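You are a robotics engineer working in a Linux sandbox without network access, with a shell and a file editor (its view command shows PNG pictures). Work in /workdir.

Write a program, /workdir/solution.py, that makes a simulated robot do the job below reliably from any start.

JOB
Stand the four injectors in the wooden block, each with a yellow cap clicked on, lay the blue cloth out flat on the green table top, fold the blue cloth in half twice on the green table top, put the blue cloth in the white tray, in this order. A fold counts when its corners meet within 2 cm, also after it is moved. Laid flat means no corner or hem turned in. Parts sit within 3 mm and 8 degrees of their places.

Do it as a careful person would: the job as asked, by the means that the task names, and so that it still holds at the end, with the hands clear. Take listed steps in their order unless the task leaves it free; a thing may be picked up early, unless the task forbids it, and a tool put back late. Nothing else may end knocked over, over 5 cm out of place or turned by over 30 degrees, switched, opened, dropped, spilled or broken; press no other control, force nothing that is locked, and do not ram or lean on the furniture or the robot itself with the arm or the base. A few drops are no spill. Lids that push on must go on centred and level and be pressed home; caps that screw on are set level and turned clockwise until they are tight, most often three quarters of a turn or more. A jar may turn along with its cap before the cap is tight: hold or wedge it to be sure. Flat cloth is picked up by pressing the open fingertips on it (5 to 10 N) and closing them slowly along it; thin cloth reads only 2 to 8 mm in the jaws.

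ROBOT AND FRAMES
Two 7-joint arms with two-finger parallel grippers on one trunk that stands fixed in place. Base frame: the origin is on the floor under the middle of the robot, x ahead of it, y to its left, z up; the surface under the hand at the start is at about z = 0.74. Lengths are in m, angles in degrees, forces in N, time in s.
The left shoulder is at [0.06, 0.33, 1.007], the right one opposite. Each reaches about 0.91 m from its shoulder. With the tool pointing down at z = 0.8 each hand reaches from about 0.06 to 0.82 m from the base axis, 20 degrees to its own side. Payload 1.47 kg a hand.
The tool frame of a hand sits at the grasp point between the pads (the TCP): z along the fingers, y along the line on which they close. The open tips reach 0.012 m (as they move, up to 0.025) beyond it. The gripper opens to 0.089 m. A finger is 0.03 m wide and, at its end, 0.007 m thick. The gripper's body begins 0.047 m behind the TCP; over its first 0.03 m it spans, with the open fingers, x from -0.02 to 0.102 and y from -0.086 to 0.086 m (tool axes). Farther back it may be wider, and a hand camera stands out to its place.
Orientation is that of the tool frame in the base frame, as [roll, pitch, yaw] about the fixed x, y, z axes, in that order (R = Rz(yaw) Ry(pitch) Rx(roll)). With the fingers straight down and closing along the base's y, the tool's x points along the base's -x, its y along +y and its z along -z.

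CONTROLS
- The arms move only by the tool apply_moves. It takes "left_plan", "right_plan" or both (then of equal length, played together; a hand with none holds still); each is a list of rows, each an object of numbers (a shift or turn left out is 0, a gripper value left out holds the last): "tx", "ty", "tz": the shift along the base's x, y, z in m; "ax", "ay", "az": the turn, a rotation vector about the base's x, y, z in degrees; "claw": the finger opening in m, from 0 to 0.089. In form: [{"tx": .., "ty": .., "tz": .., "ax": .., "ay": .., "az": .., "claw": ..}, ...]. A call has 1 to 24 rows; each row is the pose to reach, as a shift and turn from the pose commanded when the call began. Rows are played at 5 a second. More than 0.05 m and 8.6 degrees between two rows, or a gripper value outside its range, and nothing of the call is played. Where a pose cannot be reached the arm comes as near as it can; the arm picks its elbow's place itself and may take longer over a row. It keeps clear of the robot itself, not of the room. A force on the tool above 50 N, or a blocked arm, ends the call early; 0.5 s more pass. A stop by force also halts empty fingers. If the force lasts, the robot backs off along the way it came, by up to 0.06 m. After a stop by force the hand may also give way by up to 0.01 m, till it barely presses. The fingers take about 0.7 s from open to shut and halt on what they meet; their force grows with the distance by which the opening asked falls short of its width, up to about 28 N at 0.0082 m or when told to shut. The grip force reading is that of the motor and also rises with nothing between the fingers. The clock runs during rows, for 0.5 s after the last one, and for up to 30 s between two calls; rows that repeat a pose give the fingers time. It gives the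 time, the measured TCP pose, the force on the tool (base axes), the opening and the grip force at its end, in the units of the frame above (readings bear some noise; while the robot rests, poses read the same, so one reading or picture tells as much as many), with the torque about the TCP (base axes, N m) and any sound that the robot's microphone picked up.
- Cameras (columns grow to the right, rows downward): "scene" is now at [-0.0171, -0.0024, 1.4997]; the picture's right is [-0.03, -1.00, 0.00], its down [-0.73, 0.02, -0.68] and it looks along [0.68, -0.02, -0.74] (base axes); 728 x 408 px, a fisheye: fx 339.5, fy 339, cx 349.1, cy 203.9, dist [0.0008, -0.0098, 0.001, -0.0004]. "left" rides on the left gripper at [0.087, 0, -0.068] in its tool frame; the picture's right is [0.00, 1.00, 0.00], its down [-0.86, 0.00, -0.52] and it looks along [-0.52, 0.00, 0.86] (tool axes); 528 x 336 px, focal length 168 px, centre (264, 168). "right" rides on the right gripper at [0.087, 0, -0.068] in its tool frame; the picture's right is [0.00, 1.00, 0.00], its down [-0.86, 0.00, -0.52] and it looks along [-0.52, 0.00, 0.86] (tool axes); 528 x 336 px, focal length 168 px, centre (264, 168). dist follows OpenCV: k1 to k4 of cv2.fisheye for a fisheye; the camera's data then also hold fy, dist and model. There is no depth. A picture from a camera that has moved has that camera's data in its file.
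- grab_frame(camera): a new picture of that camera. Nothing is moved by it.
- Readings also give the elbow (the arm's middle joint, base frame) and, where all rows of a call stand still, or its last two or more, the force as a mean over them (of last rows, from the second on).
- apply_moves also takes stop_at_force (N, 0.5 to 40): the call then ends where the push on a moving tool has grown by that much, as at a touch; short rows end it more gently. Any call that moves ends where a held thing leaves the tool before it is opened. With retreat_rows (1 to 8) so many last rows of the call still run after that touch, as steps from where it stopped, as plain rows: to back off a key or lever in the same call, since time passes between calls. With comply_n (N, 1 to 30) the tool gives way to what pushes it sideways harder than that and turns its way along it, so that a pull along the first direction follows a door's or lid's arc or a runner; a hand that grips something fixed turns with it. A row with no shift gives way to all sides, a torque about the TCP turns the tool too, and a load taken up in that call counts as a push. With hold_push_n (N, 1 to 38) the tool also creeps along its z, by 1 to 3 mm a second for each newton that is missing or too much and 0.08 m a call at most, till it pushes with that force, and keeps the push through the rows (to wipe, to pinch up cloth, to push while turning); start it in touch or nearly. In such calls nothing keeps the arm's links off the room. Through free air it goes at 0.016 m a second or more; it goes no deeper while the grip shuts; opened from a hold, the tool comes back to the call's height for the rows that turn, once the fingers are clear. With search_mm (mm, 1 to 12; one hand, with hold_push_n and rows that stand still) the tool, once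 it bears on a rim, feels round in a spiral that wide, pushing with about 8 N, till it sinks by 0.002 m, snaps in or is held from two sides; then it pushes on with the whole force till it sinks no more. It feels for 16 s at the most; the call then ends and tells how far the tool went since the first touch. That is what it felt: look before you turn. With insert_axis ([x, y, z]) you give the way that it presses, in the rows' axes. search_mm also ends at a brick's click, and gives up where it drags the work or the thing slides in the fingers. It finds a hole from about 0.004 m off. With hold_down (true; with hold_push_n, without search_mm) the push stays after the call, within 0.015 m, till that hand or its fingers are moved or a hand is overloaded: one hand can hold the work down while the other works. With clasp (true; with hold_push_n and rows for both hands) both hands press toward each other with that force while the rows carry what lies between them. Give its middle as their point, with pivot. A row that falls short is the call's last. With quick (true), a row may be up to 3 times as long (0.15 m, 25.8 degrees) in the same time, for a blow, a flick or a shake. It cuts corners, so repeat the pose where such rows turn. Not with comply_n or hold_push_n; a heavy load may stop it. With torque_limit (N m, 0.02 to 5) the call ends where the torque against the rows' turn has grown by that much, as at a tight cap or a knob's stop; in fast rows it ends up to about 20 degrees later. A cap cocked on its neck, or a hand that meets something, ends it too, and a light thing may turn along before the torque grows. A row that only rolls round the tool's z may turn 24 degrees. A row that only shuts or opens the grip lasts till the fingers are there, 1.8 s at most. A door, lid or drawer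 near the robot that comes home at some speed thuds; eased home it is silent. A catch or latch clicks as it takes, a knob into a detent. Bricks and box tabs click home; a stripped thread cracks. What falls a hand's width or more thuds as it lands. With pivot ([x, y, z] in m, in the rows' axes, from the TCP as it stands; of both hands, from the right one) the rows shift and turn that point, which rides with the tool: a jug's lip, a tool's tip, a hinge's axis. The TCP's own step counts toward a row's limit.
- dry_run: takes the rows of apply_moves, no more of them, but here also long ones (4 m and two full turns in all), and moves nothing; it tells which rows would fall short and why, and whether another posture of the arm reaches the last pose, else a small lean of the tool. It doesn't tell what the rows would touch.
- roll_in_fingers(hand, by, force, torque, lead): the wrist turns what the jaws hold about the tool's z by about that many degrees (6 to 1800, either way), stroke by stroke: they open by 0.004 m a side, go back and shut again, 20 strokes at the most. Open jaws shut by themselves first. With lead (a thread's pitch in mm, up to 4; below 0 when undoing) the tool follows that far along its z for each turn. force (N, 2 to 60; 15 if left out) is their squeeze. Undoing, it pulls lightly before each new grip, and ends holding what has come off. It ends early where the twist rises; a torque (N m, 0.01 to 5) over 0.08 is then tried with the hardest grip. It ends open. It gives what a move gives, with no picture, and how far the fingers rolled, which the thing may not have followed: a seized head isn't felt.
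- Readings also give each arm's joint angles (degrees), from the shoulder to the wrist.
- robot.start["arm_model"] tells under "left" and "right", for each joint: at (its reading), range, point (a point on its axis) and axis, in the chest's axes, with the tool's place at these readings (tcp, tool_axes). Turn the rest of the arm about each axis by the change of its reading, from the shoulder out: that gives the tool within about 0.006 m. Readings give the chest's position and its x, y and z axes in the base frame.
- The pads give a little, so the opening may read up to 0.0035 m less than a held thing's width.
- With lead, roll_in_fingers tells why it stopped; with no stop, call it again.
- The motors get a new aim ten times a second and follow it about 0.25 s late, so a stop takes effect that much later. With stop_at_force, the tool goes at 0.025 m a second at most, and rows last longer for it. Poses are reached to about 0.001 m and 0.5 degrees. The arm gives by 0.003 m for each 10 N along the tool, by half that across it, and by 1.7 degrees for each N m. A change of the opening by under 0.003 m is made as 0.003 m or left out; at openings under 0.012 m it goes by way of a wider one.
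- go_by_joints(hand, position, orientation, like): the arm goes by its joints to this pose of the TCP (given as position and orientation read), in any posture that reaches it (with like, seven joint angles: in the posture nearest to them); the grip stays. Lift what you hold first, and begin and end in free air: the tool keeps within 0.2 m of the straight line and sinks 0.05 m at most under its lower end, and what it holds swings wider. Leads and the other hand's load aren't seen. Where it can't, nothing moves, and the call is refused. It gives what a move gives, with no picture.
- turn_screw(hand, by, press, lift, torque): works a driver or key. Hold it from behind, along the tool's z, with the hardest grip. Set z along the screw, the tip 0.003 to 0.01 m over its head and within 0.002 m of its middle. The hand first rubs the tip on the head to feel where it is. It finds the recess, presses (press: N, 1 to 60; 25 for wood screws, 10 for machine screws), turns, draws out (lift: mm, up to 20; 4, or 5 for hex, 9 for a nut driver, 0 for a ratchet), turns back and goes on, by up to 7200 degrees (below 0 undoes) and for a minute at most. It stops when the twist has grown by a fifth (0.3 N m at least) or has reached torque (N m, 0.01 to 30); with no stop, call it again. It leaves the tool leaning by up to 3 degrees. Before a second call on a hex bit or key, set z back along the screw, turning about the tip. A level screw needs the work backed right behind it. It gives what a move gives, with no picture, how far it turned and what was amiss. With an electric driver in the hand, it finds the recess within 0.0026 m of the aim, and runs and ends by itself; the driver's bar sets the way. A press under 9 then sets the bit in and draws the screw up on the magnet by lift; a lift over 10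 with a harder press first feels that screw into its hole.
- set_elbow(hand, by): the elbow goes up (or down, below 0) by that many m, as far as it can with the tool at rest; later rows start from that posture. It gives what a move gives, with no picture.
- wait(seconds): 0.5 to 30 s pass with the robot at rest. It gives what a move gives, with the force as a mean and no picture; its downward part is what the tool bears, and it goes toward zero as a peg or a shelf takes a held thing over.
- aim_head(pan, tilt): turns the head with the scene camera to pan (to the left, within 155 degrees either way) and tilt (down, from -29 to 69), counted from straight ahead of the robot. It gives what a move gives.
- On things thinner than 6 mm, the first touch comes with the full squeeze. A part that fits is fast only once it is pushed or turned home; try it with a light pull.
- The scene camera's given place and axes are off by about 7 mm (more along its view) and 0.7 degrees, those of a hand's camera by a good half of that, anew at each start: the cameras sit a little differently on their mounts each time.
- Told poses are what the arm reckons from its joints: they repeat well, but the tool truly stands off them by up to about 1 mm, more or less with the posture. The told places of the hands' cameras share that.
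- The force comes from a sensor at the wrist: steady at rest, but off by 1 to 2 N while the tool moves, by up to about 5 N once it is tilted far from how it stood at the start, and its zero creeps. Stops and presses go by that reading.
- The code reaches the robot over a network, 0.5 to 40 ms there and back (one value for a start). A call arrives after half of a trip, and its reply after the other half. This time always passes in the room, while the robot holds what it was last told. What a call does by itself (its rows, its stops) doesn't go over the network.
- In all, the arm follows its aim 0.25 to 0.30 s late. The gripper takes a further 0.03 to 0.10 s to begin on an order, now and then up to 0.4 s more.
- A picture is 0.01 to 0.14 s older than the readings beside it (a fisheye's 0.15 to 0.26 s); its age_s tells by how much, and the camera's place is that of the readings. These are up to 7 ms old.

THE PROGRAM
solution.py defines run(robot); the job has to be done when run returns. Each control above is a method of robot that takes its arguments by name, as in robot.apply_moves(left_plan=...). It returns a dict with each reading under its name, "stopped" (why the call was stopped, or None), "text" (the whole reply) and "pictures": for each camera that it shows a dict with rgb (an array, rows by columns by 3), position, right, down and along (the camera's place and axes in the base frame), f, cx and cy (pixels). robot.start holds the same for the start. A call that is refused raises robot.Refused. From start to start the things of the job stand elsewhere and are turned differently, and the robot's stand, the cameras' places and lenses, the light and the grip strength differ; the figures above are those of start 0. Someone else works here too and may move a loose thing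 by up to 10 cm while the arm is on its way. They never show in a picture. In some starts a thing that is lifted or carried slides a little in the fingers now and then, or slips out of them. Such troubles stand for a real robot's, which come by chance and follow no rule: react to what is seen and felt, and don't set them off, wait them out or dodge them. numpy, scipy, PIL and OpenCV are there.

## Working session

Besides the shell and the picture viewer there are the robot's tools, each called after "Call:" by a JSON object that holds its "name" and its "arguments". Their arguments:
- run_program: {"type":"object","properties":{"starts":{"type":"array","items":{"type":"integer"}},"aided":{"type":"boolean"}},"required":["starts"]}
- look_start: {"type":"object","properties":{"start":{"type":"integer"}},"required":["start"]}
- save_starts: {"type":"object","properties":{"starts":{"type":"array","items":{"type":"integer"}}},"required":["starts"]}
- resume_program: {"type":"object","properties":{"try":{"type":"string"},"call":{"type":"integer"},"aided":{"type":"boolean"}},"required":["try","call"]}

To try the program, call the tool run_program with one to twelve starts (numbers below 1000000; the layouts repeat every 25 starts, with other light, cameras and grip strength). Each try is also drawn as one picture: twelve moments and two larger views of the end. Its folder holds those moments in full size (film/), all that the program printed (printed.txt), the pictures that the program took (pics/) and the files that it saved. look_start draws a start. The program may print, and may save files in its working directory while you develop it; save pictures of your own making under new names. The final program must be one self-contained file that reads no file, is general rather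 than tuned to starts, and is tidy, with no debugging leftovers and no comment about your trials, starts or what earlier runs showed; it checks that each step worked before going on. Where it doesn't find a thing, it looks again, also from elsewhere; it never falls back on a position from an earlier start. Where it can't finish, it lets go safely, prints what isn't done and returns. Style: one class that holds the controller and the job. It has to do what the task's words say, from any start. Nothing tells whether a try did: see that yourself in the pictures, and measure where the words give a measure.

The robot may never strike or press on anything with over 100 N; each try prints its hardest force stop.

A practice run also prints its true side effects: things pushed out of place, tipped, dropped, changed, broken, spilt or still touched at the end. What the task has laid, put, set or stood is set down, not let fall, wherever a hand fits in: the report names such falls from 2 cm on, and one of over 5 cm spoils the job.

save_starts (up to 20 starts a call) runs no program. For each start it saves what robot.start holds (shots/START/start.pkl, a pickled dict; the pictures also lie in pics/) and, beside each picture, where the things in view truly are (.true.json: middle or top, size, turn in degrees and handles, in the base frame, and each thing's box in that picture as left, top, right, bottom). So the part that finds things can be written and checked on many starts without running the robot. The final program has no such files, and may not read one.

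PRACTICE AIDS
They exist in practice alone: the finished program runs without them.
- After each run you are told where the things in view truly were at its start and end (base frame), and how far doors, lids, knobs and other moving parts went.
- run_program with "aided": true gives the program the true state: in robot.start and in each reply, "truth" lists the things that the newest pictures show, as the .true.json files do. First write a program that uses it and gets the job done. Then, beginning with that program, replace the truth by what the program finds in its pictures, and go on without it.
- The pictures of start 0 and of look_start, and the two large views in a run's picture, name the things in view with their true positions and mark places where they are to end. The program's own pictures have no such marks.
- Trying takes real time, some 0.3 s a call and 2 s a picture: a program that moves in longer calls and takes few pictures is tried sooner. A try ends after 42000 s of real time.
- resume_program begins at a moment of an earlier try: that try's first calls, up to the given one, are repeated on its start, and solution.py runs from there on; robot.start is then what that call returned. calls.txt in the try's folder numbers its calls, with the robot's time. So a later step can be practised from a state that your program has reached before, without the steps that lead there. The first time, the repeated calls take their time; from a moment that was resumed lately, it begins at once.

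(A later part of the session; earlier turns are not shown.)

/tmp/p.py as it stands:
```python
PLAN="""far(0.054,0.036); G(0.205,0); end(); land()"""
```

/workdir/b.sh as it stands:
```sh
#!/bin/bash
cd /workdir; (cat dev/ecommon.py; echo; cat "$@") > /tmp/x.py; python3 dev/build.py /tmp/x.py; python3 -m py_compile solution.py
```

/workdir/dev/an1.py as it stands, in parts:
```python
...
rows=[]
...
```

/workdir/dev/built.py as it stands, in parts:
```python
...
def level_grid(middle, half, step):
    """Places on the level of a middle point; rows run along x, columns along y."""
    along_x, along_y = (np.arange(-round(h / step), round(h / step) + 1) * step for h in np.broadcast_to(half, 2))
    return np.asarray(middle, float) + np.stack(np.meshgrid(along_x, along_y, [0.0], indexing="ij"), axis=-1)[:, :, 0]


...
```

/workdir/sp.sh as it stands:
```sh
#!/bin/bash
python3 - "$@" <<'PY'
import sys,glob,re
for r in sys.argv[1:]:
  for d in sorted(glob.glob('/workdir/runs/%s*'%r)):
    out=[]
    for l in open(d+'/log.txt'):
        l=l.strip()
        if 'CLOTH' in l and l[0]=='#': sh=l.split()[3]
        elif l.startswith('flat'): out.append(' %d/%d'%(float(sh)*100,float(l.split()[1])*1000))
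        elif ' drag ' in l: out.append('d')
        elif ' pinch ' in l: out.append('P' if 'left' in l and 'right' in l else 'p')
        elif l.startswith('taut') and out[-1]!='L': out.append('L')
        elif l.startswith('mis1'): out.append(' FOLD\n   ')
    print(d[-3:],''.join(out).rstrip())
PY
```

```bash
cd /workdir; cat dev/an1.py; ls runs | sed 's/_start.*//' | uniq -c | tail -22 | tr '\n' ' '; ./h.sh 138 143 144 145 146 | cut -c1-330
```

```text
import sys,glob,re,pickle,os
sys.path.insert(0,'/workdir/dev'); os.chdir('/tmp')
from built import *
import builtins; print=builtins.print
rows=[]
for d in sorted(glob.glob('/workdir/runs/*')):
    r=int(d.split('/')[-1][:3])
    if r<int(sys.argv[1]) or not os.path.exists(d+'/log.txt'): continue
    seen=set()
    for l in open(d+'/log.txt'):
        if 'CLOTH' not in l: continue
        K=np.array([eval(x) for x in re.findall(r'\([-\d,]+\)',l)]); n=int(l.split()[0][1:]); f=d+'/st%d.pkl'%n
        if len(K)!=4 or float(l.split()[3])>0.34 or not os.path.exists(f): continue
        S=spread(K)
        if S>70: continue
        st=pickle.load(open(f,'rb'))
        if 'outline' not in st: continue
        c=Record(outline=st['outline']); box=cv2.boxPoints(cv2.minAreaRect(c.outline[:,:2].astype(np.float32))); m=c.outline.mean(0)
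        c.frame=np.array(sorted((at(k,m[2]) for k in box),key=lambda k:bearing(k-m))); sides=[unit(b-a) for a,b in zip(c.frame,np.roll(c.frame,-1,axis=0))]
        c.corners=np.array([c.outline[np.argmax(c.outline@(b-a))] for b,a in zip(np.roll(sides,1,axis=0),sides)])
        tray=apart(m,st['scene'].boxes['tray'].top)<0.06
        key=(tray,round(S/3))
        if key in seen: continue
        seen.add(key)
        out=crease_of(c)[1]; left=np.cross(UP,out); u=c.outline@out*1000; v=c.outline@left*1000; u-=u.min(); v-=v.min()
        K=K[np.argsort(K[:,2],kind='stable')]; D=K[1:]-K[0]
        rear=u<70
        rows.append((tray,S,'%s %s n%d S%.0f m%.0f len%.0f wid%.0f rw%.0f notch%.0f sh%.0f '%('T' if tray else '-',d.split('/')[-1].replace('_start',':'),n,S,1000*misfold(c,(CLOTH/2,CLOTH/2)),u.max(),v.max(),np.ptp(v[rear]),np.hypot(u,v-v[rear].max()).min(),float(l.split()[3])*1000)+''.join('(%d,%d)'%(p@out,p@left) for p in D)))
for t,S,s in sorted(rows):
    if len(sys.argv)<3 or t==int(sys.argv[2]): print(s)
      1 126       1 127       1 128       1 129       1 130       1 131       1 132       1 133       1 134       1 135       1 136       1 137       8 138       1 139       1 140       1 141       1 142      12 143       1 144       1 145       1 146      10 147 250 
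  #300 m1 18 S324(3,-317)(1,-310)(0,7) m2 164 DONE 304
251 
  #168 m1 6  2 op 84.4 w 3.5 asym -4.1 rest 226 S28(-16,-14)(-15,-17)(-9,10) m2 23 DONE 209
252 
  #232 m1 7  2 op 85.2 w 13.7 asym -13.7 rest 187  3 op 56.3 w 7.4 asym -14.2 rest 183 S29(-5,-3)(-12,-8)(-2,19) m2 25 DONE 301
255 
  #286 m1 9  2 op 84.3 w 4.3 asym 0.3 rest 171 S31(-13,-18)(-2,11)(-8,-17) m2 20 DONE 336
256 
  #231 m1 5  2 op 83.0 w 4.7 asym -3.2 rest 200 S17(-1,-12)(1,-13)(6,-10) m2 9 S16(-1,-13)(0,-13)(1,-14) m2 9 w0.0072 | TRAY sp24 S12(5,-1)(6,-1)(8,-3) m 18 | TRAY sp23 S12(5,0)(6,-2)(9,-4) m 16 DONE 361
257 
  #322 m1 7  2 op 81.9 w 4.7 asym -0.8 rest 208 S7(-2,-2)(-2,-4)(-1,3) m2 6 S7(-3,-3)(-3,-6)(-5,0) m2 5 w0.0101 | TRAY sp3 S49(0,0)(2,1)(-6,47) m 20 | TRAY sp3 S49(0,0)(2,1)(-6,47) m 20 DONE 439
262 
  #205 m1 7  2 op 82.5 w 3.3 asym -12.6 rest 202 S19(-7,-7)(-3,-19)(-3,-6) m2 10 S19(2,19)(-3,12)(-1,4) m2 6 w0.0073 | TRAY sp24 S11(-4,3)(5,-4)(2,-1) m 16 | TRAY sp24 S11(-5,3)(4,-4)(2,-2) m 13 DONE 334
263 
  #315 m1 14 S320(-3,8)(-4,318)(-3,320) m2 162 DONE 318
300 #626 INJ DONE 1253s cpu 173 real 1591 
  #856 m1 7  2 op 81.1 w 13.1 asym 4.4 rest 182  3 op 53.9 w 3.8 asym 8.4 rest 195 S52(23,-13)(15,-47)(17,3) m2 29 w0.0026 
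  #1515 m1 5  2 op 83.1 w 4.5 asym -9.1 rest 210 S22(-2,-5)(-13,-6)(-6,12) m2 19 S20(-2,-5)(-14,-6)(-9,11) m2 19 print('#%d INJ DONE %.0fs cpu %.0f real  if s.n>s.limit or time.time()>s.until: r RuntimeError: call limit Stopped, as call limit. Not done: lay th Error at end
302 #557 INJ DONE 1068s cpu 116 real 1369 
  #736 m1 6  2 op 82.3 w 6.0 asym 1.4 rest 211 S17(-4,-10)(-3,-16)(1,-1) m2 10 w0.0081 | TRAY sp21 S24(-1,-1)(5,-5)(-1,18) m 10 | TRAY sp17 S11(-1,-1)(5,-5)(-2,3) m 10 Done: stand the injectors in the block w DONE 840 1695.1 2863.855484724045
303 #841 INJ DONE 1654s cpu 240 real 2163 
  #1045 m1 5  2 op 83.3 w 6.5 asym -0.8 rest 208 S10(-1,-6)(-1,-9)(5,-3) m2 8 w0.0084 | TRAY sp28 S18(1,2)(4,1)(3,16) m 16 | TRAY sp24 S10(2,1)(5,0)(4,4) m 10 Done: stand the injectors in the block w DONE 1151 2344.7 3722.9518427848816
304 #1019 INJ DONE 1813s cpu 150 real 2221 
  #1208 m1 7  2 op 80.7 w 4.7 asym 0.4 rest 204 S9(-5,-4)(-5,-6)(-5,-3) m2 6 w0.0096 | TRAY sp32 S7(-1,-2)(2,-2)(-1,0) m 12 | TRAY sp32 S6(-1,-2)(1,-3)(-2,-2) m 12 Done: stand the injectors in the block w DONE 1310 2463.9 3748.4494047164917
306 #592 INJ DONE 1104s cpu 130 real 1356 
  #771 m1 14 
  #1255 m1 6  2 op 79.6 w 5.2 asym -10.9 rest 178 S24(-12,-6)(1,14)(5,8) m2 10 w0.0056 | TRAY sp25 S27(7,-5)(2,-18)(6,8) m 18 | TRAY sp15 S18(6,-4)(6,-17)(6,-4) m 10 Done: stand the injectors in the block w DONE 1368 2966.2 5669.2311062812805
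307 #587 INJ DONE 1094s cpu 101 real 1402 
  #773 m1 6  2 op 82.1 w 4.4 asym 0.6 rest 203 S11(-5,-4)(-3,-10)(1,-5) m2 6 w0.006 | TRAY sp23 S19(-3,-2)(1,-5)(-1,14) m 8 | TRAY sp25 S7(-3,-2)(2,-5)(-2,1) m 10 Done: stand the injectors in the block w DONE 876 1710.3 2800.470314025879
308 #398 INJ DONE 723s cpu 50 real 956 
  #554 m1 8  2 op 82.6 w 4.0 asym 0.7 rest 204 S12(-5,3)(-6,-5)(-3,0) m2 5 w0.0072 | TRAY sp26 S10(-7,4)(-3,0)(-4,1) m 15 | TRAY sp26 S8(-6,4)(-2,-2)(-4,-1) m 9 Done: stand the injectors in the block w DONE 658 1294.3 2329.1695194244385
309 #455 INJ DONE 844s cpu 89 real 1104 
  #708 m1 6  2 op 82.7 w 4.9 asym -1.1 rest 201 S14(-5,-6)(-3,-10)(-3,-1) m2 8 w0.0067 | TRAY sp22 S23(-2,0)(2,-3)(-1,19) m 9 | TRAY sp23 S14(-2,0)(1,-3)(-4,7) m 10 Done: stand the injectors in the block w DONE 814 1632.7 3105.7091252803802
310 #787 INJ DONE 1446s cpu 174 real 1855 
  #1045 m1 5  2 op 80.2 w 3.4 asym 0.7 rest 206 S12(-7,-9)(-2,-5)(-1,-6) m2 12 w0.0023 
  #1633 m1 5  2 op 83.7 w 4.2 asym 5.3 rest 194 S22(-1,-9)(-3,-13)(13,-9) m2 10 S18(-1,-9)(-3,-13)(7,-13) m2 8 w0.0072 | TRAY sp24 S17(-1,6)(-2,5)(6,10) m 9 | TRAY sp24 S8(-2,6)(-2,6)(3,3) m 13 Done: stand the injectors in the block w DONE 1758 3733.5 7599.227242708206
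311 #777 INJ DONE 1370s cpu 112 real 1725 
  #956 m1 5  2 op 84.0 w 6.4 asym 6.0 rest 176 S59(-14,-57)(-1,-49)(1,-45) m2 31 
  #1610 m1 7  2 op 84.2 w 8.0 asym 1.4 rest 212 S25(-13,-10)(-10,-13)(8,3) m2 18 S19(-13,-11)(-9,-13)(0,-8) m2 12 print('#%d INJ DONE %.0fs cpu %.0f real  if s.n>s.limit or time.time()>s.until: r RuntimeError: call limit Stopped, as call limit. Not done: lay th Error at end
312 #929 INJ DONE 1776s cpu 174 real 2170 
  #1275 m1 7  2 op 82.2 w 5.9 asym 11.9 rest 182 S26(-6,-25)(-4,-6)(-2,-9) m2 13 
  #1870 m1 5  2 op 81.7 w 3.5 asym 6.4 rest 194 S38(-4,-13)(-2,-8)(2,21) m2 12 S26(-1,-12)(-2,-8)(-7,11) m2 15 print('#%d INJ DONE %.0fs cpu %.0f real  if s.n>s.limit or time.time()>s.until: r RuntimeError: call limit Stopped, as call limit. Not done: lay th Error at end
314 #897 INJ DONE 1605s cpu 199 real 2061 
  #1170 m1 6  2 op 81.9 w 4.4 asym -9.8 rest 213 S33(-1,-9)(-22,17)(-3,-3) m2 23 w0.003 
  #1921 m1 5 print('#%d INJ DONE %.0fs cpu %.0f real  if s.n>s.limit or time.time()>s.until: r RuntimeError: call limit Stopped, as call limit. Not done: fold i Error at end
262
262
255
```

```bash
cd /workdir; for r in 115 138 143 147; do for d in runs/${r}_*; do grep -h -A1 "tray spare -0.[123]" $d/log.txt | grep pinch | sed "s/.*array//" | tr '\n' ' ' | sed "s|^|${d#runs/} |"; echo; done; done | grep array -v | grep '(' ; ls runs | sed 's/_start.*//' | uniq -c | awk '$1>3 && $2>=108' | tr '\n' ' '; sed -n '/def second_fold/,/def fold_twice/p' dev/keep_15_ctx18.txt
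```

```text
115_start250 ([0.029, 0.045, 0.01 ]), 0, 0.0108)} 
115_start252 ([0.029, 0.045, 0.01 ]), 0, 0.0094)} 
115_start256 ([0.029, 0.045, 0.011]), 0, 0.0068)} 
115_start257 ([-0.011,  0.046,  0.01 ]), -2, 0.0065)} 
115_start263 ([-0.057,  0.046,  0.013]), 0, 0.0083)} 
138_start256 ([-0.022,  0.029,  0.011]), -45, 0.0072)} 
138_start257 ([-0.023,  0.029,  0.01 ]), -47, 0.0101)} 
138_start262 ([-0.031,  0.027,  0.01 ]), -30, 0.0073)} 
143_start302 ([-0.026,  0.026,  0.008]), -47, 0.0081)} 
143_start303 ([-0.025,  0.028,  0.01 ]), -45, 0.0084)} 
143_start304 ([-0.021,  0.026,  0.012]), -46, 0.0096)} 
143_start306 ([-0.019,  0.032,  0.011]), -46, 0.0056)} 
143_start307 ([-0.021,  0.03 ,  0.008]), -46, 0.006)} 
143_start308 ([-0.021,  0.027,  0.013]), -45, 0.0072)} 
143_start309 ([-0.018,  0.027,  0.009]), -46, 0.0067)} 
143_start310 ([-0.023,  0.031,  0.009]), -43, 0.0072)} 
147_start251 ([-0.025,  0.025,  0.009]), -42, 0.0112)} 
147_start252 ([-0.017,  0.03 ,  0.008]), -42, 0.0094)} 
147_start300 ([-0.022,  0.027,  0.009]), -45, 0.0102)} 
147_start303 ([-0.02 ,  0.025,  0.009]), -43, 0.0065)} 
147_start306 ([-0.017,  0.024,  0.01 ]), -45, 0.0092)} 
147_start307 ([-0.019,  0.028,  0.01 ]), -44, 0.0068)} 
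147_start308 ([-0.019,  0.024,  0.009]), -48, 0.0116)} 
147_start311 ([-0.015,  0.022,  0.01 ]), -45, 0.007)} 
147_start312 ([-0.021,  0.027,  0.009]), -44, 0.007)} 
147_start314 ([-0.014,  0.029,  0.009]), -29, 0.0107)} 
     12 109      12 110      12 115      12 123       8 138      12 143      10 147     def second_fold(self, cloth):
        """Lift the doubled cloth by its middle and draw it down doubled again, with the crease to the left."""
        corners, ends = edge_of(cloth, -1), edge_of(cloth, 1)
        self.park("right")
        if self.take_middle(0.57 * corners.mean(axis=0) + 0.43 * ends.mean(axis=0), unit(corners[0] - corners[1] + ends[0] - ends[1])):
            ahead = np.clip(0.48 - self.spot[0], -0.06, 0.03)
            shape = (-0.22, 0.12, 0), (-0.22, 0.109, 0), (-0.152, 0.083, 22), (-0.114, 0.058, 36), (-0.076, 0.022, 45), (-0.046, 0.01, 45), (0, 0.009, 45)
            paths = [[self.leaning("left", self.spot + [ahead, end + y, z], trailing(0, -roll), TIP, 40) for y, z, roll in shape]
                     for end in np.arange(0.06, -0.05, -0.02)]
            self.lift(["left"], UP * 0.11)
            if self.has_cloth("left"):
                self.follow({"left": min(paths, key=lambda path: max(self.awkwardness("left", path[-1:], 0.0), 1.5))}, step=0.022)
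        self.release()

    def fold_twice(self, cloth):
```

```bash
cd /workdir; ./h.sh 108 109 110 111 112 113 114 115 | cut -c1-250 | grep m2
```

```text
126  3 0.0794 0.0081  4 0.0881 0.0072 S26(-4,26)(0,14)(1,15) m2 19 w0.0051 | TRAY sp30 S17(1,-6)(-1,11)(-1,9) m 20
  #290 m1 7  2 op 80.4 w 4.0 asym 1.1 rest 198 [-99 -96 98 98] S9(3,-6)(0,-7)(1,-5) m2 6 | TRAY sp-252 S9(3,-6)(0,-7)(1,-5) m 4 w0.0063 | TRAY sp27 S9(2,-2)(0,-2)(3,-4) m 9 DONE 376 821.8 1510.5072195529938
  #246 m1 5  2 op 83.9 w 6.4 asym 1.0 rest 172 [-84 -81 82 84] S16(-3,12)(5,-1)(1,6) m2 8 w0.0064 | TRAY sp22 S13(-2,-6)(1,4)(3,-9) m 9 DONE 331 711.8 1362.2365882396698
  #265 m1 7  2 op 82.4 w 4.4 asym -0.9 rest 202 [-102 -98 99 100] S13(5,-8)(6,-8)(7,-3) m2 6 | TRAY sp-237 S13(5,-8)(6,-8)(7,-3) m 6 w0.0108 | TRAY sp27 S16(3,0)(3,2)(4,12) m 8 DONE 352 767.9 1444.5378935337067
  #231 m1 6  2 op 88.2 w 8.1 asym -7.3 rest 186 [-93 -91 88 90] S17(-5,-5)(-5,-16)(-3,-15) m2 6 w0.0067 | TRAY sp20 S12(-6,2)(-9,-7)(-9,-5) m 112 w0.0095 
  #592 m1 4  2 op 86.6 w 11.5 asym -10.2 rest 189 [-102 -93 89 90]  3 op 89.0 w 4.5 asym -10.9 rest 183 [-104 -90 86 86] S23(-5,-9)(-14,-16)(-10,1) m2 13 if s.n>s.limit: raise RuntimeError('call RuntimeError: call limit
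  #282 m1 4  2 op 81.4 w 4.5 asym -3.6 rest 200 [-100 -96 96 96] S15(4,-9)(7,-10)(8,-6) m2 8 w0.0067 | TRAY sp28 S14(1,1)(4,2)(3,8) m 12 DONE 367 793.3 1468.6929864883423
  #422 m1 7  2 op 88.8 w 8.4 asym 15.9 rest 186 [-80 -80 89 108] S40(-1,-10)(-1,23)(-6,28) m2 21 
  #243 m1 5  2 op 82.1 w 4.3 asym -0.7 rest 204 [-101 -99 98 100] S12(-2,-6)(3,-10)(0,-6) m2 4 w0.0113 | TRAY sp12 S37(-1,-1)(5,-5)(-2,31) m 28 DONE 328 690.5 1366.1872351169586
  #322 m1 6 S312(2,-3)(2,-312)(2,-311) m2 154 
  #610 m1 6 S310(1,308)(-2,310)(1,2) m2 154 if s.n>s.limit: raise RuntimeError('call RuntimeError: call limit
  #364 m1 7  2 op 80.6 w 4.8 asym 7.1 rest 179 [-84 -83 78 86] S59(-1,-59)(-2,-50)(-3,-51) m2 16 w0.0032 if s.n>s.limit: raise RuntimeError('call RuntimeError: call limit
  #246 m1 4  2 op 81.3 w 5.3 asym 19.2 rest 216 [-107 -102 104 116] S45(3,-19)(-9,16)(-10,23) m2 20 
  #449 m1 6  2 op 82.1 w 4.8 asym -2.3 rest 204 [-100 -99 96 102] S24(-1,-1)(12,17)(-7,3) m2 9 w0.0116 | TRAY sp18 S24(1,0)(16,11)(-6,15) m 11 DONE 536 1173.3 2099.0710711479187
  #228 m1 6  2 op 82.4 w 6.8 asym -1.3 rest 176 [-84 -81 86 88] S19(4,-17)(9,-16)(3,-7) m2 12 
  #594 m1 7  2 op 82.3 w 4.0 asym -1.9 rest 171 [-85 -82 80 83] S18(10,-15)(7,-13)(6,-8) m2 8 w0.0077 | TRAY sp27 S12(4,0)(2,5)(4,4) m 9 DONE 677 1545.4 2941.829263687134
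  #1058 m1 5  2 op 83.3 w 4.8 asym -1.2 rest 200 S29(-15,-22)(-19,-22)(-21,-18) m2 7 | TRAY sp-252 S29(-15,-22)(-19,-22)(-21,-18) m 10 w0.0052 | TRAY sp22 S7(-1,-2)(-4,-1)(-5,0) m 16 Done: stand the injectors in the block w DONE 1137 2362.0 3603.8335
  #811 m1 5  2 op 81.6 w 3.6 asym -3.8 rest 202 S23(-14,18)(-13,9)(-15,11) m2 11 
  #1287 m1 20 S318(-2,-318)(-2,-314)(4,0) m2 160 print('#%d INJ DONE %.0fs cpu %.0f real  if s.n>s.limit or time.time()>s.until: r RuntimeError: call limit Stopped, as call limit. Not done: lay th Error at end
  #948 m1 6  2 op 81.9 w 5.8 asym 0.7 rest 206 S11(1,-10)(3,-10)(0,-6) m2 8 w0.0068 | TRAY sp25 S13(-2,1)(0,2)(-5,11) m 10 Done: stand the injectors in the block w DONE 1028 2136.5 3330.305108308792
  #753 m1 7  2 op 82.2 w 4.3 asym -1.8 rest 201 S12(-1,-7)(3,-11)(-1,-3) m2 8 w0.0089 | TRAY sp28 S19(-2,2)(0,17)(-1,-2) m 12 Done: stand the injectors in the block w DONE 829 1656.7 2559.620887041092
  #713 m1 7  2 op 83.3 w 7.6 asym 22.2 rest 230 S46(21,13)(-11,32)(-15,40) m2 20 
  #1072 m1 6  2 op 81.9 w 12.4 asym 7.9 rest 225  3 op 84.0 w 4.3 asym -5.8 rest 204 S12(2,-9)(3,-12)(0,-7) m2 6 w0.0092 | TRAY sp5 S24(-2,4)(-1,2)(-2,24) m 12 Done: stand the injectors in the block w DONE 1164 2375.6 4106.167311668396
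  #969 m1 5  2 op 76.4 w 4.4 asym 0.4 rest 204 S11(1,-8)(3,-9)(2,-1) m2 7 w0.0096 | TRAY sp25 S18(-1,-1)(2,-2)(2,16) m 9 Done: stand the injectors in the block w DONE 1047 2100.8 3225.092799425125
  #1275 m1 7  2 op 80.9 w 5.4 asym 2.2 rest 206 S15(2,-8)(6,-13)(4,-6) m2 6 w0.0065 | TRAY sp23 S18(-2,3)(2,-1)(1,15) m 13 Done: stand the injectors in the block w DONE 1355 2594.9 3588.897756099701
  #1054 m1 5  2 op 80.9 w 4.5 asym -2.3 rest 207 S9(-1,-9)(0,-8)(-3,-5) m2 6 w0.0083 | TRAY sp23 S6(-3,-4)(-1,-5)(-4,-3) m 17 Done: stand the injectors in the block w DONE 1134 2233.6 3425.5467023849487
  #427 m1 6  2 op 78.8 w 4.3 asym -3.9 rest 197 S31(-13,-24)(-16,-24)(-21,-22) m2 4 | TRAY sp-252 S31(-13,-24)(-16,-24)(-21,-22) m 4 w0.0108 | TRAY sp15 S13(-3,2)(-4,1)(-7,7) m 8 | TRAY sp15 S13(-2,2)(-4,1)(-7,7) m 10 DONE 540
  #182 m1 6  2 op 83.2 w 4.9 asym 19.6 rest 220 S116(55,-102)(44,-70)(43,-64) m2 42 DONE 238
  #226 m1 7  2 op 82.4 w 4.7 asym 0.3 rest 200 S11(-3,-6)(2,-10)(-3,-3) m2 10 w0.0094 | TRAY sp19 S17(-4,1)(-1,-2)(-3,15) m 7 | TRAY sp19 S18(-4,1)(-1,-3)(-4,15) m 8 DONE 339
  #253 m1 5  2 op 81.1 w 4.0 asym -19.1 rest 220 S56(13,-15)(16,-50)(50,-23) m2 48 DONE 309
  #227 m1 5  2 op 82.3 w 4.4 asym 1.1 rest 200 S14(4,-10)(5,-11)(6,-4) m2 6 w0.0068 | TRAY sp17 S14(0,1)(-1,0)(1,9) m 11 | TRAY sp17 S14(0,0)(-2,0)(0,8) m 11 DONE 340
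  #212 m1 7  2 op 83.0 w 6.5 asym 1.2 rest 209 S15(-1,-9)(5,-13)(2,-5) m2 8 w0.0065 | TRAY sp24 S19(-3,0)(1,14)(1,-5) m 11 | TRAY sp25 S17(-3,0)(0,-5)(0,12) m 8 DONE 323
  #236 m1 5  2 op 81.8 w 4.0 asym 5.0 rest 204 S88(44,-76)(20,-70)(42,-70) m2 40 DONE 293
  #355 m1 7  2 op 82.1 w 3.8 asym -1.3 rest 201 S17(5,-11)(4,-13)(9,-9) m2 4 w0.0083 | TRAY sp16 S18(2,1)(0,2)(7,11) m 14 | TRAY sp16 S19(2,1)(-1,2)(7,10) m 14 DONE 467
```

```bash
cd /workdir; cat dev/e54.py dev/e53.py y.sh; for r in 139 140 141 142; do for d in runs/${r}_*; do echo $d; grep '^>' $d/log.txt | cut -c1-150 | head -12; done; done; python3 - <<'E'
import glob,cv2,numpy as np
ims=[]
for d,n in (('147_start308',536),('138_start257',423),('147_start314',330),('147_start312',334)):
    d='/workdir/runs/'+d
    g=[int(l.split()[0]) for l in open(d+'/calls.txt') if l.split()[-1]=='grab_frame']
    fs=sorted(glob.glob(d+'/pics/*.png'),key=lambda f:int(f.split('/')[-1].split('_')[0]))[3:]; g=g[-len(fs):]
    import re
    L=open(d+'/log.txt').read().split('\n'); i=[k for k,l in enumerate(L) if l.strip().startswith('tray spare 0')][0]; n=int(L[i-1].split()[0][1:])
    f=fs[g.index(n)]; ims.append(cv2.resize(cv2.imread(f)[40:220,170:370],None,fx=1.6,fy=1.6,interpolation=cv2.INTER_CUBIC))
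cv2.imwrite('/workdir/pics/m.png',np.hstack(ims))
E
```

```text
FROM=eval(open('/workdir/q.txt').read())
class E(Dbg):
    order=None; trace=False
    def K(j,tag):
        j.pic('scene'); t=j.true('blue cloth')
        if not t: j.pic('left'); t=j.true('blue cloth')
        else: j.pic('left')
        k=np.array(t[0]['own_corners'])
        if j.order is None: j.order=np.argsort(k[:,2],kind='stable')
        k=k[j.order]; I=lambda v:'(%s)'%','.join('%d'%round(x*1000) for x in v)
        print('> %-6s'%tag,I(k[0]-j.tips('left')),*[I(p-k[0]) for p in k[1:]],'w%.1f'%(j.width('left')*1000),'tip',I(j.tips('left')-j.spot),'top%.0f'%(t[0]['top_z']*1000-740))
    def follow(s,paths,**k):
        if s.trace and len(paths.get('left',()))>3 and k.get('step')==0.018:
            s.K('pinch')
            for p in paths['left']: ok=Dbg.follow(s,{'left':[p]},**k); s.K('way')
            return ok
        return Dbg.follow(s,paths,**k)
    def slide_fingers(s,*a,**k):
        Dbg.slide_fingers(s,*a,**k)
        if s.trace: s.K('slid')
    def draw_in(s,*a):
        s.trace=True; Dbg.draw_in(s,*a); s.K('end'); s.trace=False
def run(robot):
  try:
    j=E(robot); j.load('%s_start%d/st%d'%(FROM[START][0],START,FROM[START][1])); j.scene.views=[]
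    c=Record(outline=j.outline); box=cv2.boxPoints(cv2.minAreaRect(c.outline[:,:2].astype(np.float32))); m=c.outline.mean(0)
    c.frame=np.array(sorted((at(k,m[2]) for k in box),key=lambda k:bearing(k-m))); j.draw_in(*crease_of(c))
  except Exception:
    import traceback; print('>',traceback.format_exc())
FROM=eval(open('/workdir/q.txt').read())
def run(robot):
  try:
    j=Dbg(robot); j.load('%s_start%d/st%d'%(FROM[START][0],START,FROM[START][1])); j.scene.views=[]
    S=Record(c=None,out=None,order=None,ref=None)
    def K(tag,look=True):
        if look: S.c=j.see_cloth('left',None if S.c is None else S.c.middle)
        else: j.pic('left')
        t=j.true('blue cloth'); k=np.array(t[0]['own_corners']); S.crease,S.out=crease_of(S.c); S.left=np.cross(UP,S.out)
        if S.order is None: S.order=np.argsort(k[:,2],kind='stable'); S.ref=k[S.order[0]]
        sides=np.linalg.norm(S.c.frame-np.roll(S.c.frame,-1,axis=0),axis=1)
        print('> %-6s'%tag,*['(%d,%d,%d)'%tuple(np.round([(p-S.ref)@S.out*1000,(p-S.ref)@S.left*1000,p[2]*1000-740])) for p in k[S.order]],'S%.0f m%.0f len%.0f wid%.0f dir%.0f top%.0f'%(1000*spread(k),1000*misfold(S.c,(CLOTH/2,CLOTH/2)),1000*np.ptp(S.c.outline@S.out),1000*np.ptp(S.c.outline@S.left),bearing(S.out),t[0]['top_z']*1000-740))
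    def rim(side): 
        p=S.c.middle+S.left*side; return p-S.out*extent(S.c,p,-S.out)
    def push(side,by,inset=0.001,F=6):
        a=rim(side)+S.out*inset; j.sweep({'left':j.stroke_poses('left',a,a+S.out*by,S.out,0)},F)
    def push2(side,by,pin=0.008,inset=0.001,F=6):
        a=rim(side)+S.out*inset; p=S.c.middle+S.left*side; b=p+S.out*(extent(S.c,p,S.out)-pin)
        j.sweep({'left':j.stroke_poses('left',b,b,S.out,-10),'right':j.stroke_poses('right',a,a+S.out*by,-S.out,-10)},F); j.park('right')
    j.park('right'); K('start')
    exec(PLAN,dict(globals(),**locals()))
  except Exception:
    import traceback; print('>',traceback.format_exc())
#!/bin/bash
cd /workdir; printf 'PLAN="""%s"""\n' "$1" > /tmp/p.py; ./b.sh dev/e53.py /tmp/p.py
runs/139_start251
> start  (0,0,1) (-21,0,3) (-23,-2,4) (0,13,10) S28 m23 len181 wid160 dir43 top36
> push   (11,1,1) (-11,0,3) (-11,-2,4) (11,14,9) S28 m22 len180 wid161 dir40 top35
> nudge  (8,1,1) (-14,0,4) (-15,-3,5) (-5,10,15) S24 m12 len170 wid160 dir43 top35
runs/140_start251
> start  (0,0,1) (-21,0,3) (-23,-2,4) (0,13,10) S28 m23 len181 wid160 dir43 top36
> push   (4,2,1) (-18,1,4) (-18,-2,5) (6,15,8) S30 m21 len179 wid163 dir42 top33
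> nudge  (3,2,1) (-18,0,4) (-19,-3,6) (-8,14,7) S23 m14 len172 wid161 dir42 top35
runs/141_start257
> start  (-106,78,-245) (-3,-3,1) (-3,-6,2) (-5,0,3) w88.9 tip (-29,-65,246) top15
> slid   (-109,-14,-2) (-4,-2,1) (-4,-5,2) (-6,-1,3) w4.7 tip (-22,28,3) top38
> pinch  (-109,-14,-9) (-3,-2,1) (-3,-5,2) (-5,-1,3) w4.7 tip (-22,29,10) top45
> way    (-108,-11,-14) (-4,-3,1) (-4,-6,2) (-6,-2,3) w4.7 tip (-4,47,15) top50
> way    (-89,-39,-40) (-2,-3,1) (-2,-6,2) (-4,-3,3) w4.7 tip (222,100,41) top75
> way    (-82,-48,-49) (-2,-4,1) (-1,-7,2) (-4,-5,3) w4.7 tip (237,158,50) top84
> way    (-81,-46,-45) (-3,-2,1) (-2,-3,3) (-5,-4,5) w4.7 tip (261,256,50) top84
> way    (-84,-72,-11) (-2,-3,1) (-2,-3,3) (-5,-4,5) w4.7 tip (272,304,16) top51
> slid   (-94,-109,-3) (-2,-3,1) (-2,-3,3) (-4,-4,5) w74.5 tip (280,337,8) top41
> end    (-93,-110,-97) (-2,-3,1) (-2,-3,3) (-4,-4,5) w74.5 tip (279,338,102) top41
runs/142_start257
> slid   (-109,-16,-2) (-3,-2,1) (-3,-5,2) (-6,0,3) w6.5 tip (-21,27,3) top39
> pinch  (-110,-16,-10) (-3,-3,1) (-3,-6,2) (-6,-1,3) w6.5 tip (-22,29,11) top47
> way    (-111,-12,-15) (-3,-2,1) (-2,-5,2) (-5,0,3) w6.5 tip (-4,46,16) top51
> way    (-97,-33,-39) (-1,-2,2) (0,-5,2) (-2,0,3) w6.5 tip (222,101,40) top75
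> way    (-89,-45,-50) (-1,-2,1) (0,-4,2) (-3,0,3) w6.5 tip (237,159,51) top86
> way    (-92,-47,-45) (0,2,1) (1,1,3) (0,4,4) w6.5 tip (260,256,50) top85
> way    (-90,-73,-11) (-1,2,1) (0,1,3) (-2,4,4) w6.5 tip (272,305,16) top52
> slid   (-99,-109,0) (0,2,1) (1,0,2) (-2,2,3) w74.2 tip (280,338,5) top27
> end    (-99,-109,-95) (0,2,1) (1,0,2) (-2,2,3) w74.2 tip (280,337,100) top27
```

View /workdir/pics/m.png

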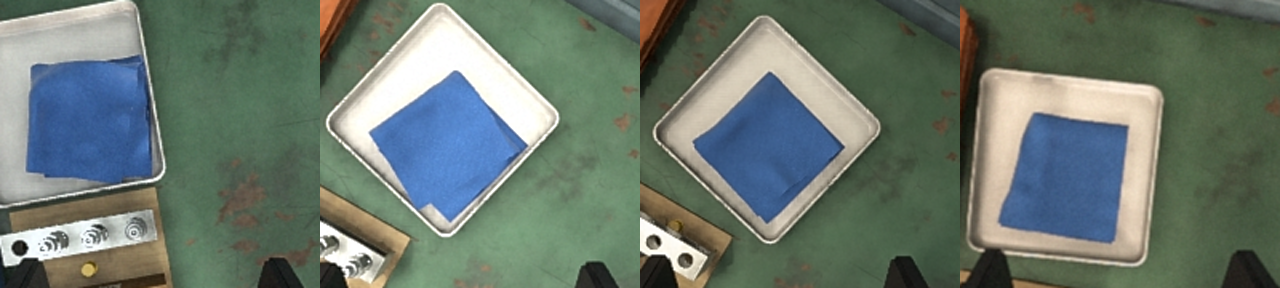

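```bash
cd /workdir; sed -n '/^def from_above/,/^def /p;/^def make_view/,/^def /p;/^def sample/,/^def /p;/^def level_grid/,/^def /p' dev/0*.py | grep -v '^$'; python3 - <<'E'
s=open('/workdir/dev/an1.py').read()
s=s.replace("    rows.append(","""    wr=''
    if not tray:
        im=cv2.imread(d+'/c%04d.png'%n)[::-1,::-1,::-1].astype(float); g=level_grid(st['spot'],(0.25,0.3),0.002)
        U=g@out-(c.outline@out).min(); V=g@left-(c.outline@left).min(); M=(U>0.022)&(U<0.095)&(V>0.02)&(V<0.14)&(im[...,2]>im[...,0]*1.3)
        b=ndimage.median_filter(im[...,2],3)[M]; lo,md,hi=np.percentile(b,[2,50,98]); wr=' wr%.0f '%(100*(hi-lo)/md)
    rows.append(""").replace("+''.join('(%d,%d)'%(p@out","+wr+''.join('(%d,%d)'%(p@out")
open('/workdir/dev/an1.py','w').write(s)
E
python3 dev/an1.py 138 0 | cut -c3-
```

```text
def make_view(picture, error, gain=1.0):
    """A picture with its camera's place and axes corrected by the error of the mount."""
    told = np.array([picture["right"], picture["down"], picture["along"]], float).T
    rgb = np.minimum(np.asarray(picture["rgb"], np.float32) * gain, 255 * np.min(gain))
    return Record(picture=picture, rgb=rgb, free=gripper_mask(),
                  place=np.asarray(picture["position"], float) + told @ error[:3], axes=told @ spin(error[3:]),
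                  f=picture["f"], centre=np.array([picture["cx"], picture["cy"]]) - 0.5)
def project(view, points):
def sample(image, pixels):
    """An image's values at these pixels, 0 outside it."""
    grid = np.asarray(pixels, np.float32)
    flat = grid if grid.ndim == 3 else grid.reshape(1, -1, 2)
    values = cv2.remap(image.astype(np.float32, copy=False), flat, None, cv2.INTER_LINEAR)
    return values.reshape(grid.shape[:-1] + image.shape[2:])
def level_grid(middle, half, step):
def level_grid(middle, half, step):
    """Places on the level of a middle point; rows run along x, columns along y."""
    along_x, along_y = (np.arange(-round(h / step), round(h / step) + 1) * step for h in np.broadcast_to(half, 2))
    return np.asarray(middle, float) + np.stack(np.meshgrid(along_x, along_y, [0.0], indexing="ij"), axis=-1)[:, :, 0]
def from_above(view, grid):
def from_above(view, grid):
    """The colours that a view shows at the places of a grid, and which of these it sees."""
    pixels = project(view, grid)
    return sample(view.rgb, pixels), sample(view.free, pixels) > 0.99
def tints(rgb):Traceback (most recent call last):
  File "/workdir/dev/an1.py", line 29, in <module>
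    if not tray:
           ^^^^
NameError: name 'tray' is not defined
```

```bash
cd /workdir; python3 - <<'E'
s=open('/workdir/dev/an1.py').read()
s=s.replace("\n    if not tray:\n        im=","\n        if not tray:\n            im=").replace("\n        U=g@out","\n            U=g@out").replace("\n        b=ndimage","\n            b=ndimage").replace("\n    rows.append(","\n        rows.append(")
open('/workdir/dev/an1.py','w').write(s)
E
python3 dev/an1.py 138 0 | cut -c3-
```

```text
Traceback (most recent call last):
  File "/workdir/dev/an1.py", line 12, in <module>
    K=np.array([eval(x) for x in re.findall(r'\([-\d,]+\)',l)]); n=int(l.split()[0][1:]); f=d+'/st%d.pkl'%n
                                                                   ~~~^^^^^^^^^^^^^^^^^^
ValueError: invalid literal for int() with base 10: 'elf.drag({hand:'
```

```bash
cd /workdir; sed -i "s/if 'CLOTH' not in l: continue/if ' CLOTH 0' not in l or l[0]!='#': continue/" dev/an1.py; python3 dev/an1.py 138 0 | cut -c3- | grep -v "^1[34][09]:251"
```

```text
141:257 n6 S7 m5 len162 wid163 rw162 notch5 sh270  wr13 (-4,0)(-6,-2)(-3,3)
138:257 n364 S7 m6 len163 wid164 rw164 notch8 sh271  wr16 (-2,0)(-4,-1)(1,2)
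143:304 n1245 S9 m6 len164 wid161 rw160 notch4 sh272  wr21 (-6,0)(-7,0)(-5,1)
147:307 n296 S10 m5 len162 wid162 rw160 notch5 sh268  wr15 (-6,0)(-7,-3)(-5,-2)
143:303 n1083 S10 m7 len165 wid163 rw163 notch5 sh276  wr16 (-4,-3)(-7,-5)(1,-5)
143:307 n811 S11 m6 len164 wid162 rw162 notch5 sh274  wr14 (-6,0)(-9,-5)(-2,-4)
147:314 n277 S12 m7 len165 wid164 rw163 notch4 sh271  wr10 (-10,0)(-9,4)(-3,4)
143:310 n1083 S12 m12 len169 wid160 rw160 notch9 sh269  wr23 (-11,-1)(-4,-2)(-4,-3)
143:308 n593 S12 m5 len163 wid162 rw161 notch5 sh272  wr14 (-1,5)(-7,0)(-2,2)
147:300 n297 S13 m8 len163 wid163 rw163 notch5 sh272  wr26 (-11,-5)(-9,0)(-5,2)
147:312 n298 S13 m6 len162 wid164 rw164 notch7 sh272  wr25 (-7,-6)(-10,-7)(-10,-6)
143:309 n746 S14 m8 len164 wid161 rw161 notch6 sh268  wr18 (-7,0)(-9,-5)(-2,1)
147:312 n273 S14 m7 len164 wid164 rw164 notch9 sh272  wr27 (-7,-6)(-11,-8)(-7,-6)
147:308 n500 S16 m9 len167 wid162 rw161 notch5 sh269  wr28 (-9,3)(-7,1)(-3,1)
138:256 n293 S16 m9 len161 wid167 rw167 notch8 sh277  wr16 (-9,-8)(-9,-9)(-9,-10)
143:302 n774 S17 m10 len168 wid162 rw162 notch7 sh272  wr17 (-9,-4)(-13,-9)(0,-1)
138:256 n269 S17 m9 len164 wid167 rw167 notch8 sh277  wr19 (-9,-7)(-8,-9)(-2,-11)
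143:310 n1692 S18 m8 len163 wid162 rw160 notch6 sh268  wr24 (-7,-5)(-11,-6)(-4,-13)
143:311 n1673 S19 m12 len168 wid161 rw161 notch4 sh270  wr27 (-16,3)(-15,-1)(-6,-5)
147:303 n342 S19 m8 len165 wid163 rw163 notch5 sh268  wr19 (-13,6)(-14,11)(-9,14)
138:262 n243 S19 m10 len168 wid162 rw162 notch10 sh271  wr24 (-9,2)(-17,-7)(-6,0)
147:311 n395 S21 m7 len164 wid160 rw160 notch3 sh269  wr13 (-18,4)(-19,9)(-15,11)
147:251 n206 S21 m17 len171 wid161 rw161 notch7 sh273  wr20 (19,-2)(15,-1)(17,0)
143:300 n1552 S22 m19 len170 wid171 rw171 notch7 sh279  wr30 (-4,-2)(-13,4)(3,12)
143:310 n1670 S22 m10 len168 wid161 rw161 notch6 sh272  wr40 (-7,-5)(-11,-7)(2,-15)
143:306 n1301 S24 m10 len166 wid162 rw162 notch7 sh271  wr20 (-12,3)(10,9)(9,2)
143:311 n1650 S25 m18 len175 wid160 rw160 notch4 sh273  wr32 (-16,3)(-16,-1)(7,-4)
143:312 n1320 S26 m13 len171 wid163 rw162 notch13 sh275  wr26 (-21,-13)(-7,-1)(-7,-5)
138:251 n206 S28 m23 len181 wid160 rw156 notch15 sh281  wr13 (-21,0)(-22,-2)(0,13)
138:252 n298 S29 m25 len153 wid172 rw172 notch14 sh245  wr46 (-5,1)(-14,2)(12,14)
138:255 n333 S31 m20 len178 wid161 rw160 notch15 sh277  wr14 (-21,-3)(6,9)(-17,-6)
143:314 n1208 S33 m23 len173 wid180 rw180 notch6 sh282  wr52 (-5,-6)(-8,26)(-4,0)
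143:312 n1908 S38 m12 len168 wid170 rw170 notch16 sh278  wr36 (-11,-6)(-6,-4)(15,14)
147:306 n457 S39 m10 len164 wid168 rw168 notch6 sh276  wr13 (4,14)(11,-21)(6,17)
147:252 n351 S46 m9 len166 wid165 rw165 notch8 sh273  wr65 (-10,-6)(-10,-10)(-9,-42)
143:300 n914 S52 m29 len157 wid161 rw158 notch25 sh230  wr33 (4,-25)(-26,-41)(13,-11)
143:311 n1003 S59 m31 len165 wid189 rw189 notch29 sh285  wr11 (-49,-31)(-34,-34)(-30,-33)
```

```bash
cd /workdir; sed -n '/def rim_spot/,$p' dev/14_cloth.py; ./sp.sh 143_start310 143_start312 143_start306 143_start300| cut -c1-700
```

```text
    def rim_spot(self, cloth, way):
        """A place on the table just within the cloth's rim, as far out in a direction as there is one."""
        outline = cloth.outline[inside_by(self.scene.edges, cloth.outline) > 0]
        offsets = outline - cloth.middle
        rim = outline[np.argmax(offsets @ way - 0.3 * np.abs(offsets @ np.cross(UP, way)))]
        return rim + inward_from(cloth, rim) * 0.02

    def fetch(self, cloth):
        """Drag the cloth by its rim across its spot, or lift it there from the tray or the board."""
        if min(box_distance(box, cloth.middle) for box in self.scene.boxes.values()) > 0.04:
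            way = unit(at(self.spot + [0.04, 0, 0] - cloth.middle, 0))
            self.drag({"right": (self.rim_spot(cloth, heading(bearing(way) + 20)), self.spot + [0.04, 0, 0] + way * 0.09)})
            return
        self.park("right")
        spot = min((cloth.middle, *(cloth.middle + cloth.corners) / 2), key=lambda spot: self.pinch_pose("left", spot, 0, 0.046)[0])
        self.facing["left"] = 0
        if self.pinch({"left": (spot, 0)}, widths=(0.0015, 0.02)):
            self.carry({"left": [spot + [-0.03, -0.03, 0.3], self.spot + [0.15, 0, 0.3], self.spot + [0, -0.1, 0.02]]}, {"left": 0})

    def pull_out(self, cloth, direction, other=None):
        """Draw two places of the cloth's rim, opposite ones if no other is named, toward where they belong when it lies flat."""
        ways = dict(zip(HANDS, (heading(direction), heading(direction + 180 if other is None else other))))
        self.drag({hand: (self.rim_spot(cloth, way), self.spot + way * (CLOTH / 2 - 0.012) / np.abs(way).max()) for hand, way in ways.items()})

    def take_edge(self, cloth, edge):
        """Pinch the two corners at the ends of an edge."""
        spots = {}
        for hand, tip in zip(HANDS, edge):
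            spots.update(self.pinch_tip(hand, tip, inward_from(cloth, tip), -SIDE[hand] * 135))
        return self.pinch(spots)

    def carry_edge(self, middles, half, turn=0.0):
        """Lead the middle of the edge that the hands hold through these points, turned so far from lying across."""
        return self.carry({hand: [middle + heading(turn + 90) * SIDE[hand] * half for middle in middles] for hand in HANDS},
                          {hand: turn - SIDE[hand] * 135 for hand in HANDS})

    def lay_flat(self):
        """Let the cloth hang from two corners in front of the table, and draw it on over the edge, which combs it out."""
        left, right = map(self.tips, HANDS)
        half, turn = min(apart(left, right) / 2 - 0.005, 0.118), wrap(bearing(left - right) - 90)
        middle, brink = at((left + right) / 2, self.spot[2]), self.spot - [inside_by(self.scene.edges, self.spot), 0, 0]
        self.lift(HANDS, UP * 0.04)
        for part in (0.0, 0.33, 0.67, 1.0):
            if not self.carry_edge([middle + (self.spot - middle) * part + UP * (0.15 + 0.18 * part)], half, turn * (1 - part)):
                return False
        half = self.tighten(0.15)
        path = [(-0.035, 0.33), (-0.035, 0.14), (0.04, 0.07), (0.14, 0.03), (0.25, 0.012)]
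        return self.carry_edge([brink + [x, 0, z] for x, z in path] + [self.spot + [0.135, 0, 0.005]], half)

    def shake_out(self, cloth):
        """Let the cloth hang from one corner, so that its folds fall open, and draw it on to the table again."""
        tip = min(cloth.corners, key=lambda corner: corner[0] + corner[1])
        if self.pinch(self.pinch_tip("right", tip, inward_from(cloth, tip), 90), 0.04, 5):
            path = [(0, -0.08, 0.2), (0, 0.08, 0.46), (0, 0.08, 0.4), (0.02, -0.05, 0.15), (0.03, -0.2, 0.02)]
            self.carry({"right": [self.spot + point for point in path]}, {"right": 90})

    def turn_cloth(self, cloth, way):
        """Turn the cloth on the table by a quarter, to the left (1) or to the right (-1)."""
        paths = {}
        for hand in HANDS:
            radius = SIDE[hand] * np.clip(extent(cloth, cloth.middle, heading(90 - 45 * way) * SIDE[hand]) - 0.04, 0.07, 0.15)
            paths[hand] = [self.leaning(hand, at(middle + heading(90 + turn) * radius, self.scene.table + 0.009),
                                        attitude(self.azimuth(hand, self.spot) + turn), TIP)
                           for middle, turn in zip(np.linspace(cloth.middle, self.spot, 7), np.linspace(-45, 45, 7) * way)]
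        self.sweep(paths)

    def wipe_hem(self, cloth):
        """Slide the cloth's near side out over the table's edge and back, which turns out a hem that lies under it."""
        starts = cloth.middle + (edge_of(cloth, -1) - cloth.middle) * [0.55, 0.7, 0]
        self.drag({hand: (start, start - [0.1, 0, 0]) for hand, start in zip(HANDS, starts)})
        self.release()
        self.pull_out(self.see_cloth(), 45, -45)

    def spread_cloth(self, folded):
        """Pull the cloth out, comb it over the table's edge, wipe out its hems and square it up, until it lies flat at its spot."""
        squares, pulls, combs, wipes, diagonal, way, combed = 0, 0, 0, 0, 0, 0, np.nan
        targets = self.spot + np.array([heading(angle) for angle in (-135, -45, 45, 135)]) * CLOTH / np.sqrt(2)
        for step in range(100):
            cloth = self.see_cloth()
            misses, edge = np.linalg.norm(cloth.corners - targets, axis=1), best_edge(cloth, combed)
            ready = edge and (pulls >= 4 or cloth.share > 0.7) and edge.cost < 2.2 + 0.1 * pulls ** 2
            if DEBUG: print('  flat %.4f' % unflatness(cloth), (misses * 1000).round(), edge and (round(edge.cost, 1), round(edge.turn)))
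            if unflatness(cloth) < min(0.0055 + 0.001 * squares + 0.0005 * combs, 0.0105) and misses.max() < 0.025:
                return cloth
            if apart(cloth.middle, self.spot) > 0.14:
                self.fetch(cloth)
            elif folded or pulls > 8:
                self.shake_out(cloth)
                folded, pulls, combed = False, 0, np.nan
            elif cloth.share > (0.8 if squares < 2 else 0.92) and misses.max() < 0.08 and squares < 4:
                diagonal = 1 - diagonal if squares else np.argmax(misses[:2] + misses[2:])
                self.pull_out(cloth, 45 + 90 * diagonal)
                squares += 1
            elif combs and not pulls and wipes < 4 and cloth.share > 0.8 and unflatness(cloth) < 0.05:
                way = way or np.sign(np.argmax(np.linalg.norm(cloth.corners - cloth.frame, axis=1)) - 1.5)
                self.turn_cloth(cloth, way)
                self.release()
                self.wipe_hem(self.see_cloth())
                squares, wipes, combed = 1, wipes + 1, combed + 90 * way
            elif ready and abs(edge.turn) > 105:
                self.turn_cloth(cloth, -np.sign(edge.turn))
                pulls, combed = pulls + 1, combed - 90 * np.sign(edge.turn)
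            elif ready and self.take_edge(cloth, edge.ends):
                self.lay_flat()
                squares, pulls, combs, wipes, way, combed = 0, 0, combs + 1, 0, 0, 0
            else:
                self.release()
                self.pull_out(cloth, (25, 160, 70, 115)[step % 4])
                pulls += 1
            self.release()
        raise Trouble("the blue cloth does not come to lie flat")
310  23/143d 45/76d 64/79d 73/79d 76/58PpL 67/79d 69/61d 76/74d 83/112PL 97/35d 94/23d 98/17d 102/9P FOLD
    27/153p 38/129d 42/122d 45/117d 45/123d 53/101d 41/117PL 52/90d 55/88d 52/76d 37/115d 45/125d 50/101PL 52/81d 54/79d 59/100d 59/93d 48/73d 48/87d 62/89PL 63/92d 63/64d 53/71d 60/65d 69/61d 68/56PpL 91/43d 92/24d 93/30d 101/6P FOLD
   p
312  24/136d 65/112d 54/108d 79/59d 73/66d 70/57PL 88/28d 89/26d 93/34d 90/26ddd 101/14d 102/14d 101/15d 101/14ddd 103/8d 103/9d 104/5P FOLD
    27/150pp 32/171d 34/157d 37/165d 39/151d 37/153d 39/146d 40/146PL 49/147d 50/142d 49/141d 55/124d 55/123d 55/123PL 43/130d 45/120d 47/125d 48/125d 38/113d 38/126PL 42/174d 45/200d 37/125d 40/180d 41/237d 42/160PL 89/23d 84/56d 97/8P FOLD
    28/146p 33/160d 35/150d 33/181d
306  30/133d 56/99d 67/170d 79/77PL 91/39d 95/24d 99/21d 100/12d 100/8P FOLD
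    52/151p 35/153d 41/126d 43/141d 48/119d 56/116d 55/79d 67/68PL 73/49PL 72/43d 76/38d 75/40d 73/42d 75/35PL 75/42PL 83/47d 87/32d 87/41ddd 93/29d 87/24ddd 101/8d 101/10d 102/7P FOLD
   p
300  20/157d 29/155d 48/106d 51/97d 51/122d 54/80PL 83/40d 79/31PL 92/19d 100/10d 101/10d 102/8P FOLD
    23/155pp 44/133d 55/126d 56/127d 63/100d 58/94d 64/124d 59/80d 55/78PpL 65/73d 65/77d 68/48d 73/53PpL 83/34d 79/22PL 89/26d 87/28d 94/38d 90/24ddd 96/25d 92/18d 93/32d 94/23ddd 97/38d 91/22ddd 101/13d 101/14d 102/8P FOLD
    28/143p 31/169d 40/160d 37/143d 56/101d 66/82d 68/81PpL 91/13d 98/23d 97/11d 99/17d 96/18d
```

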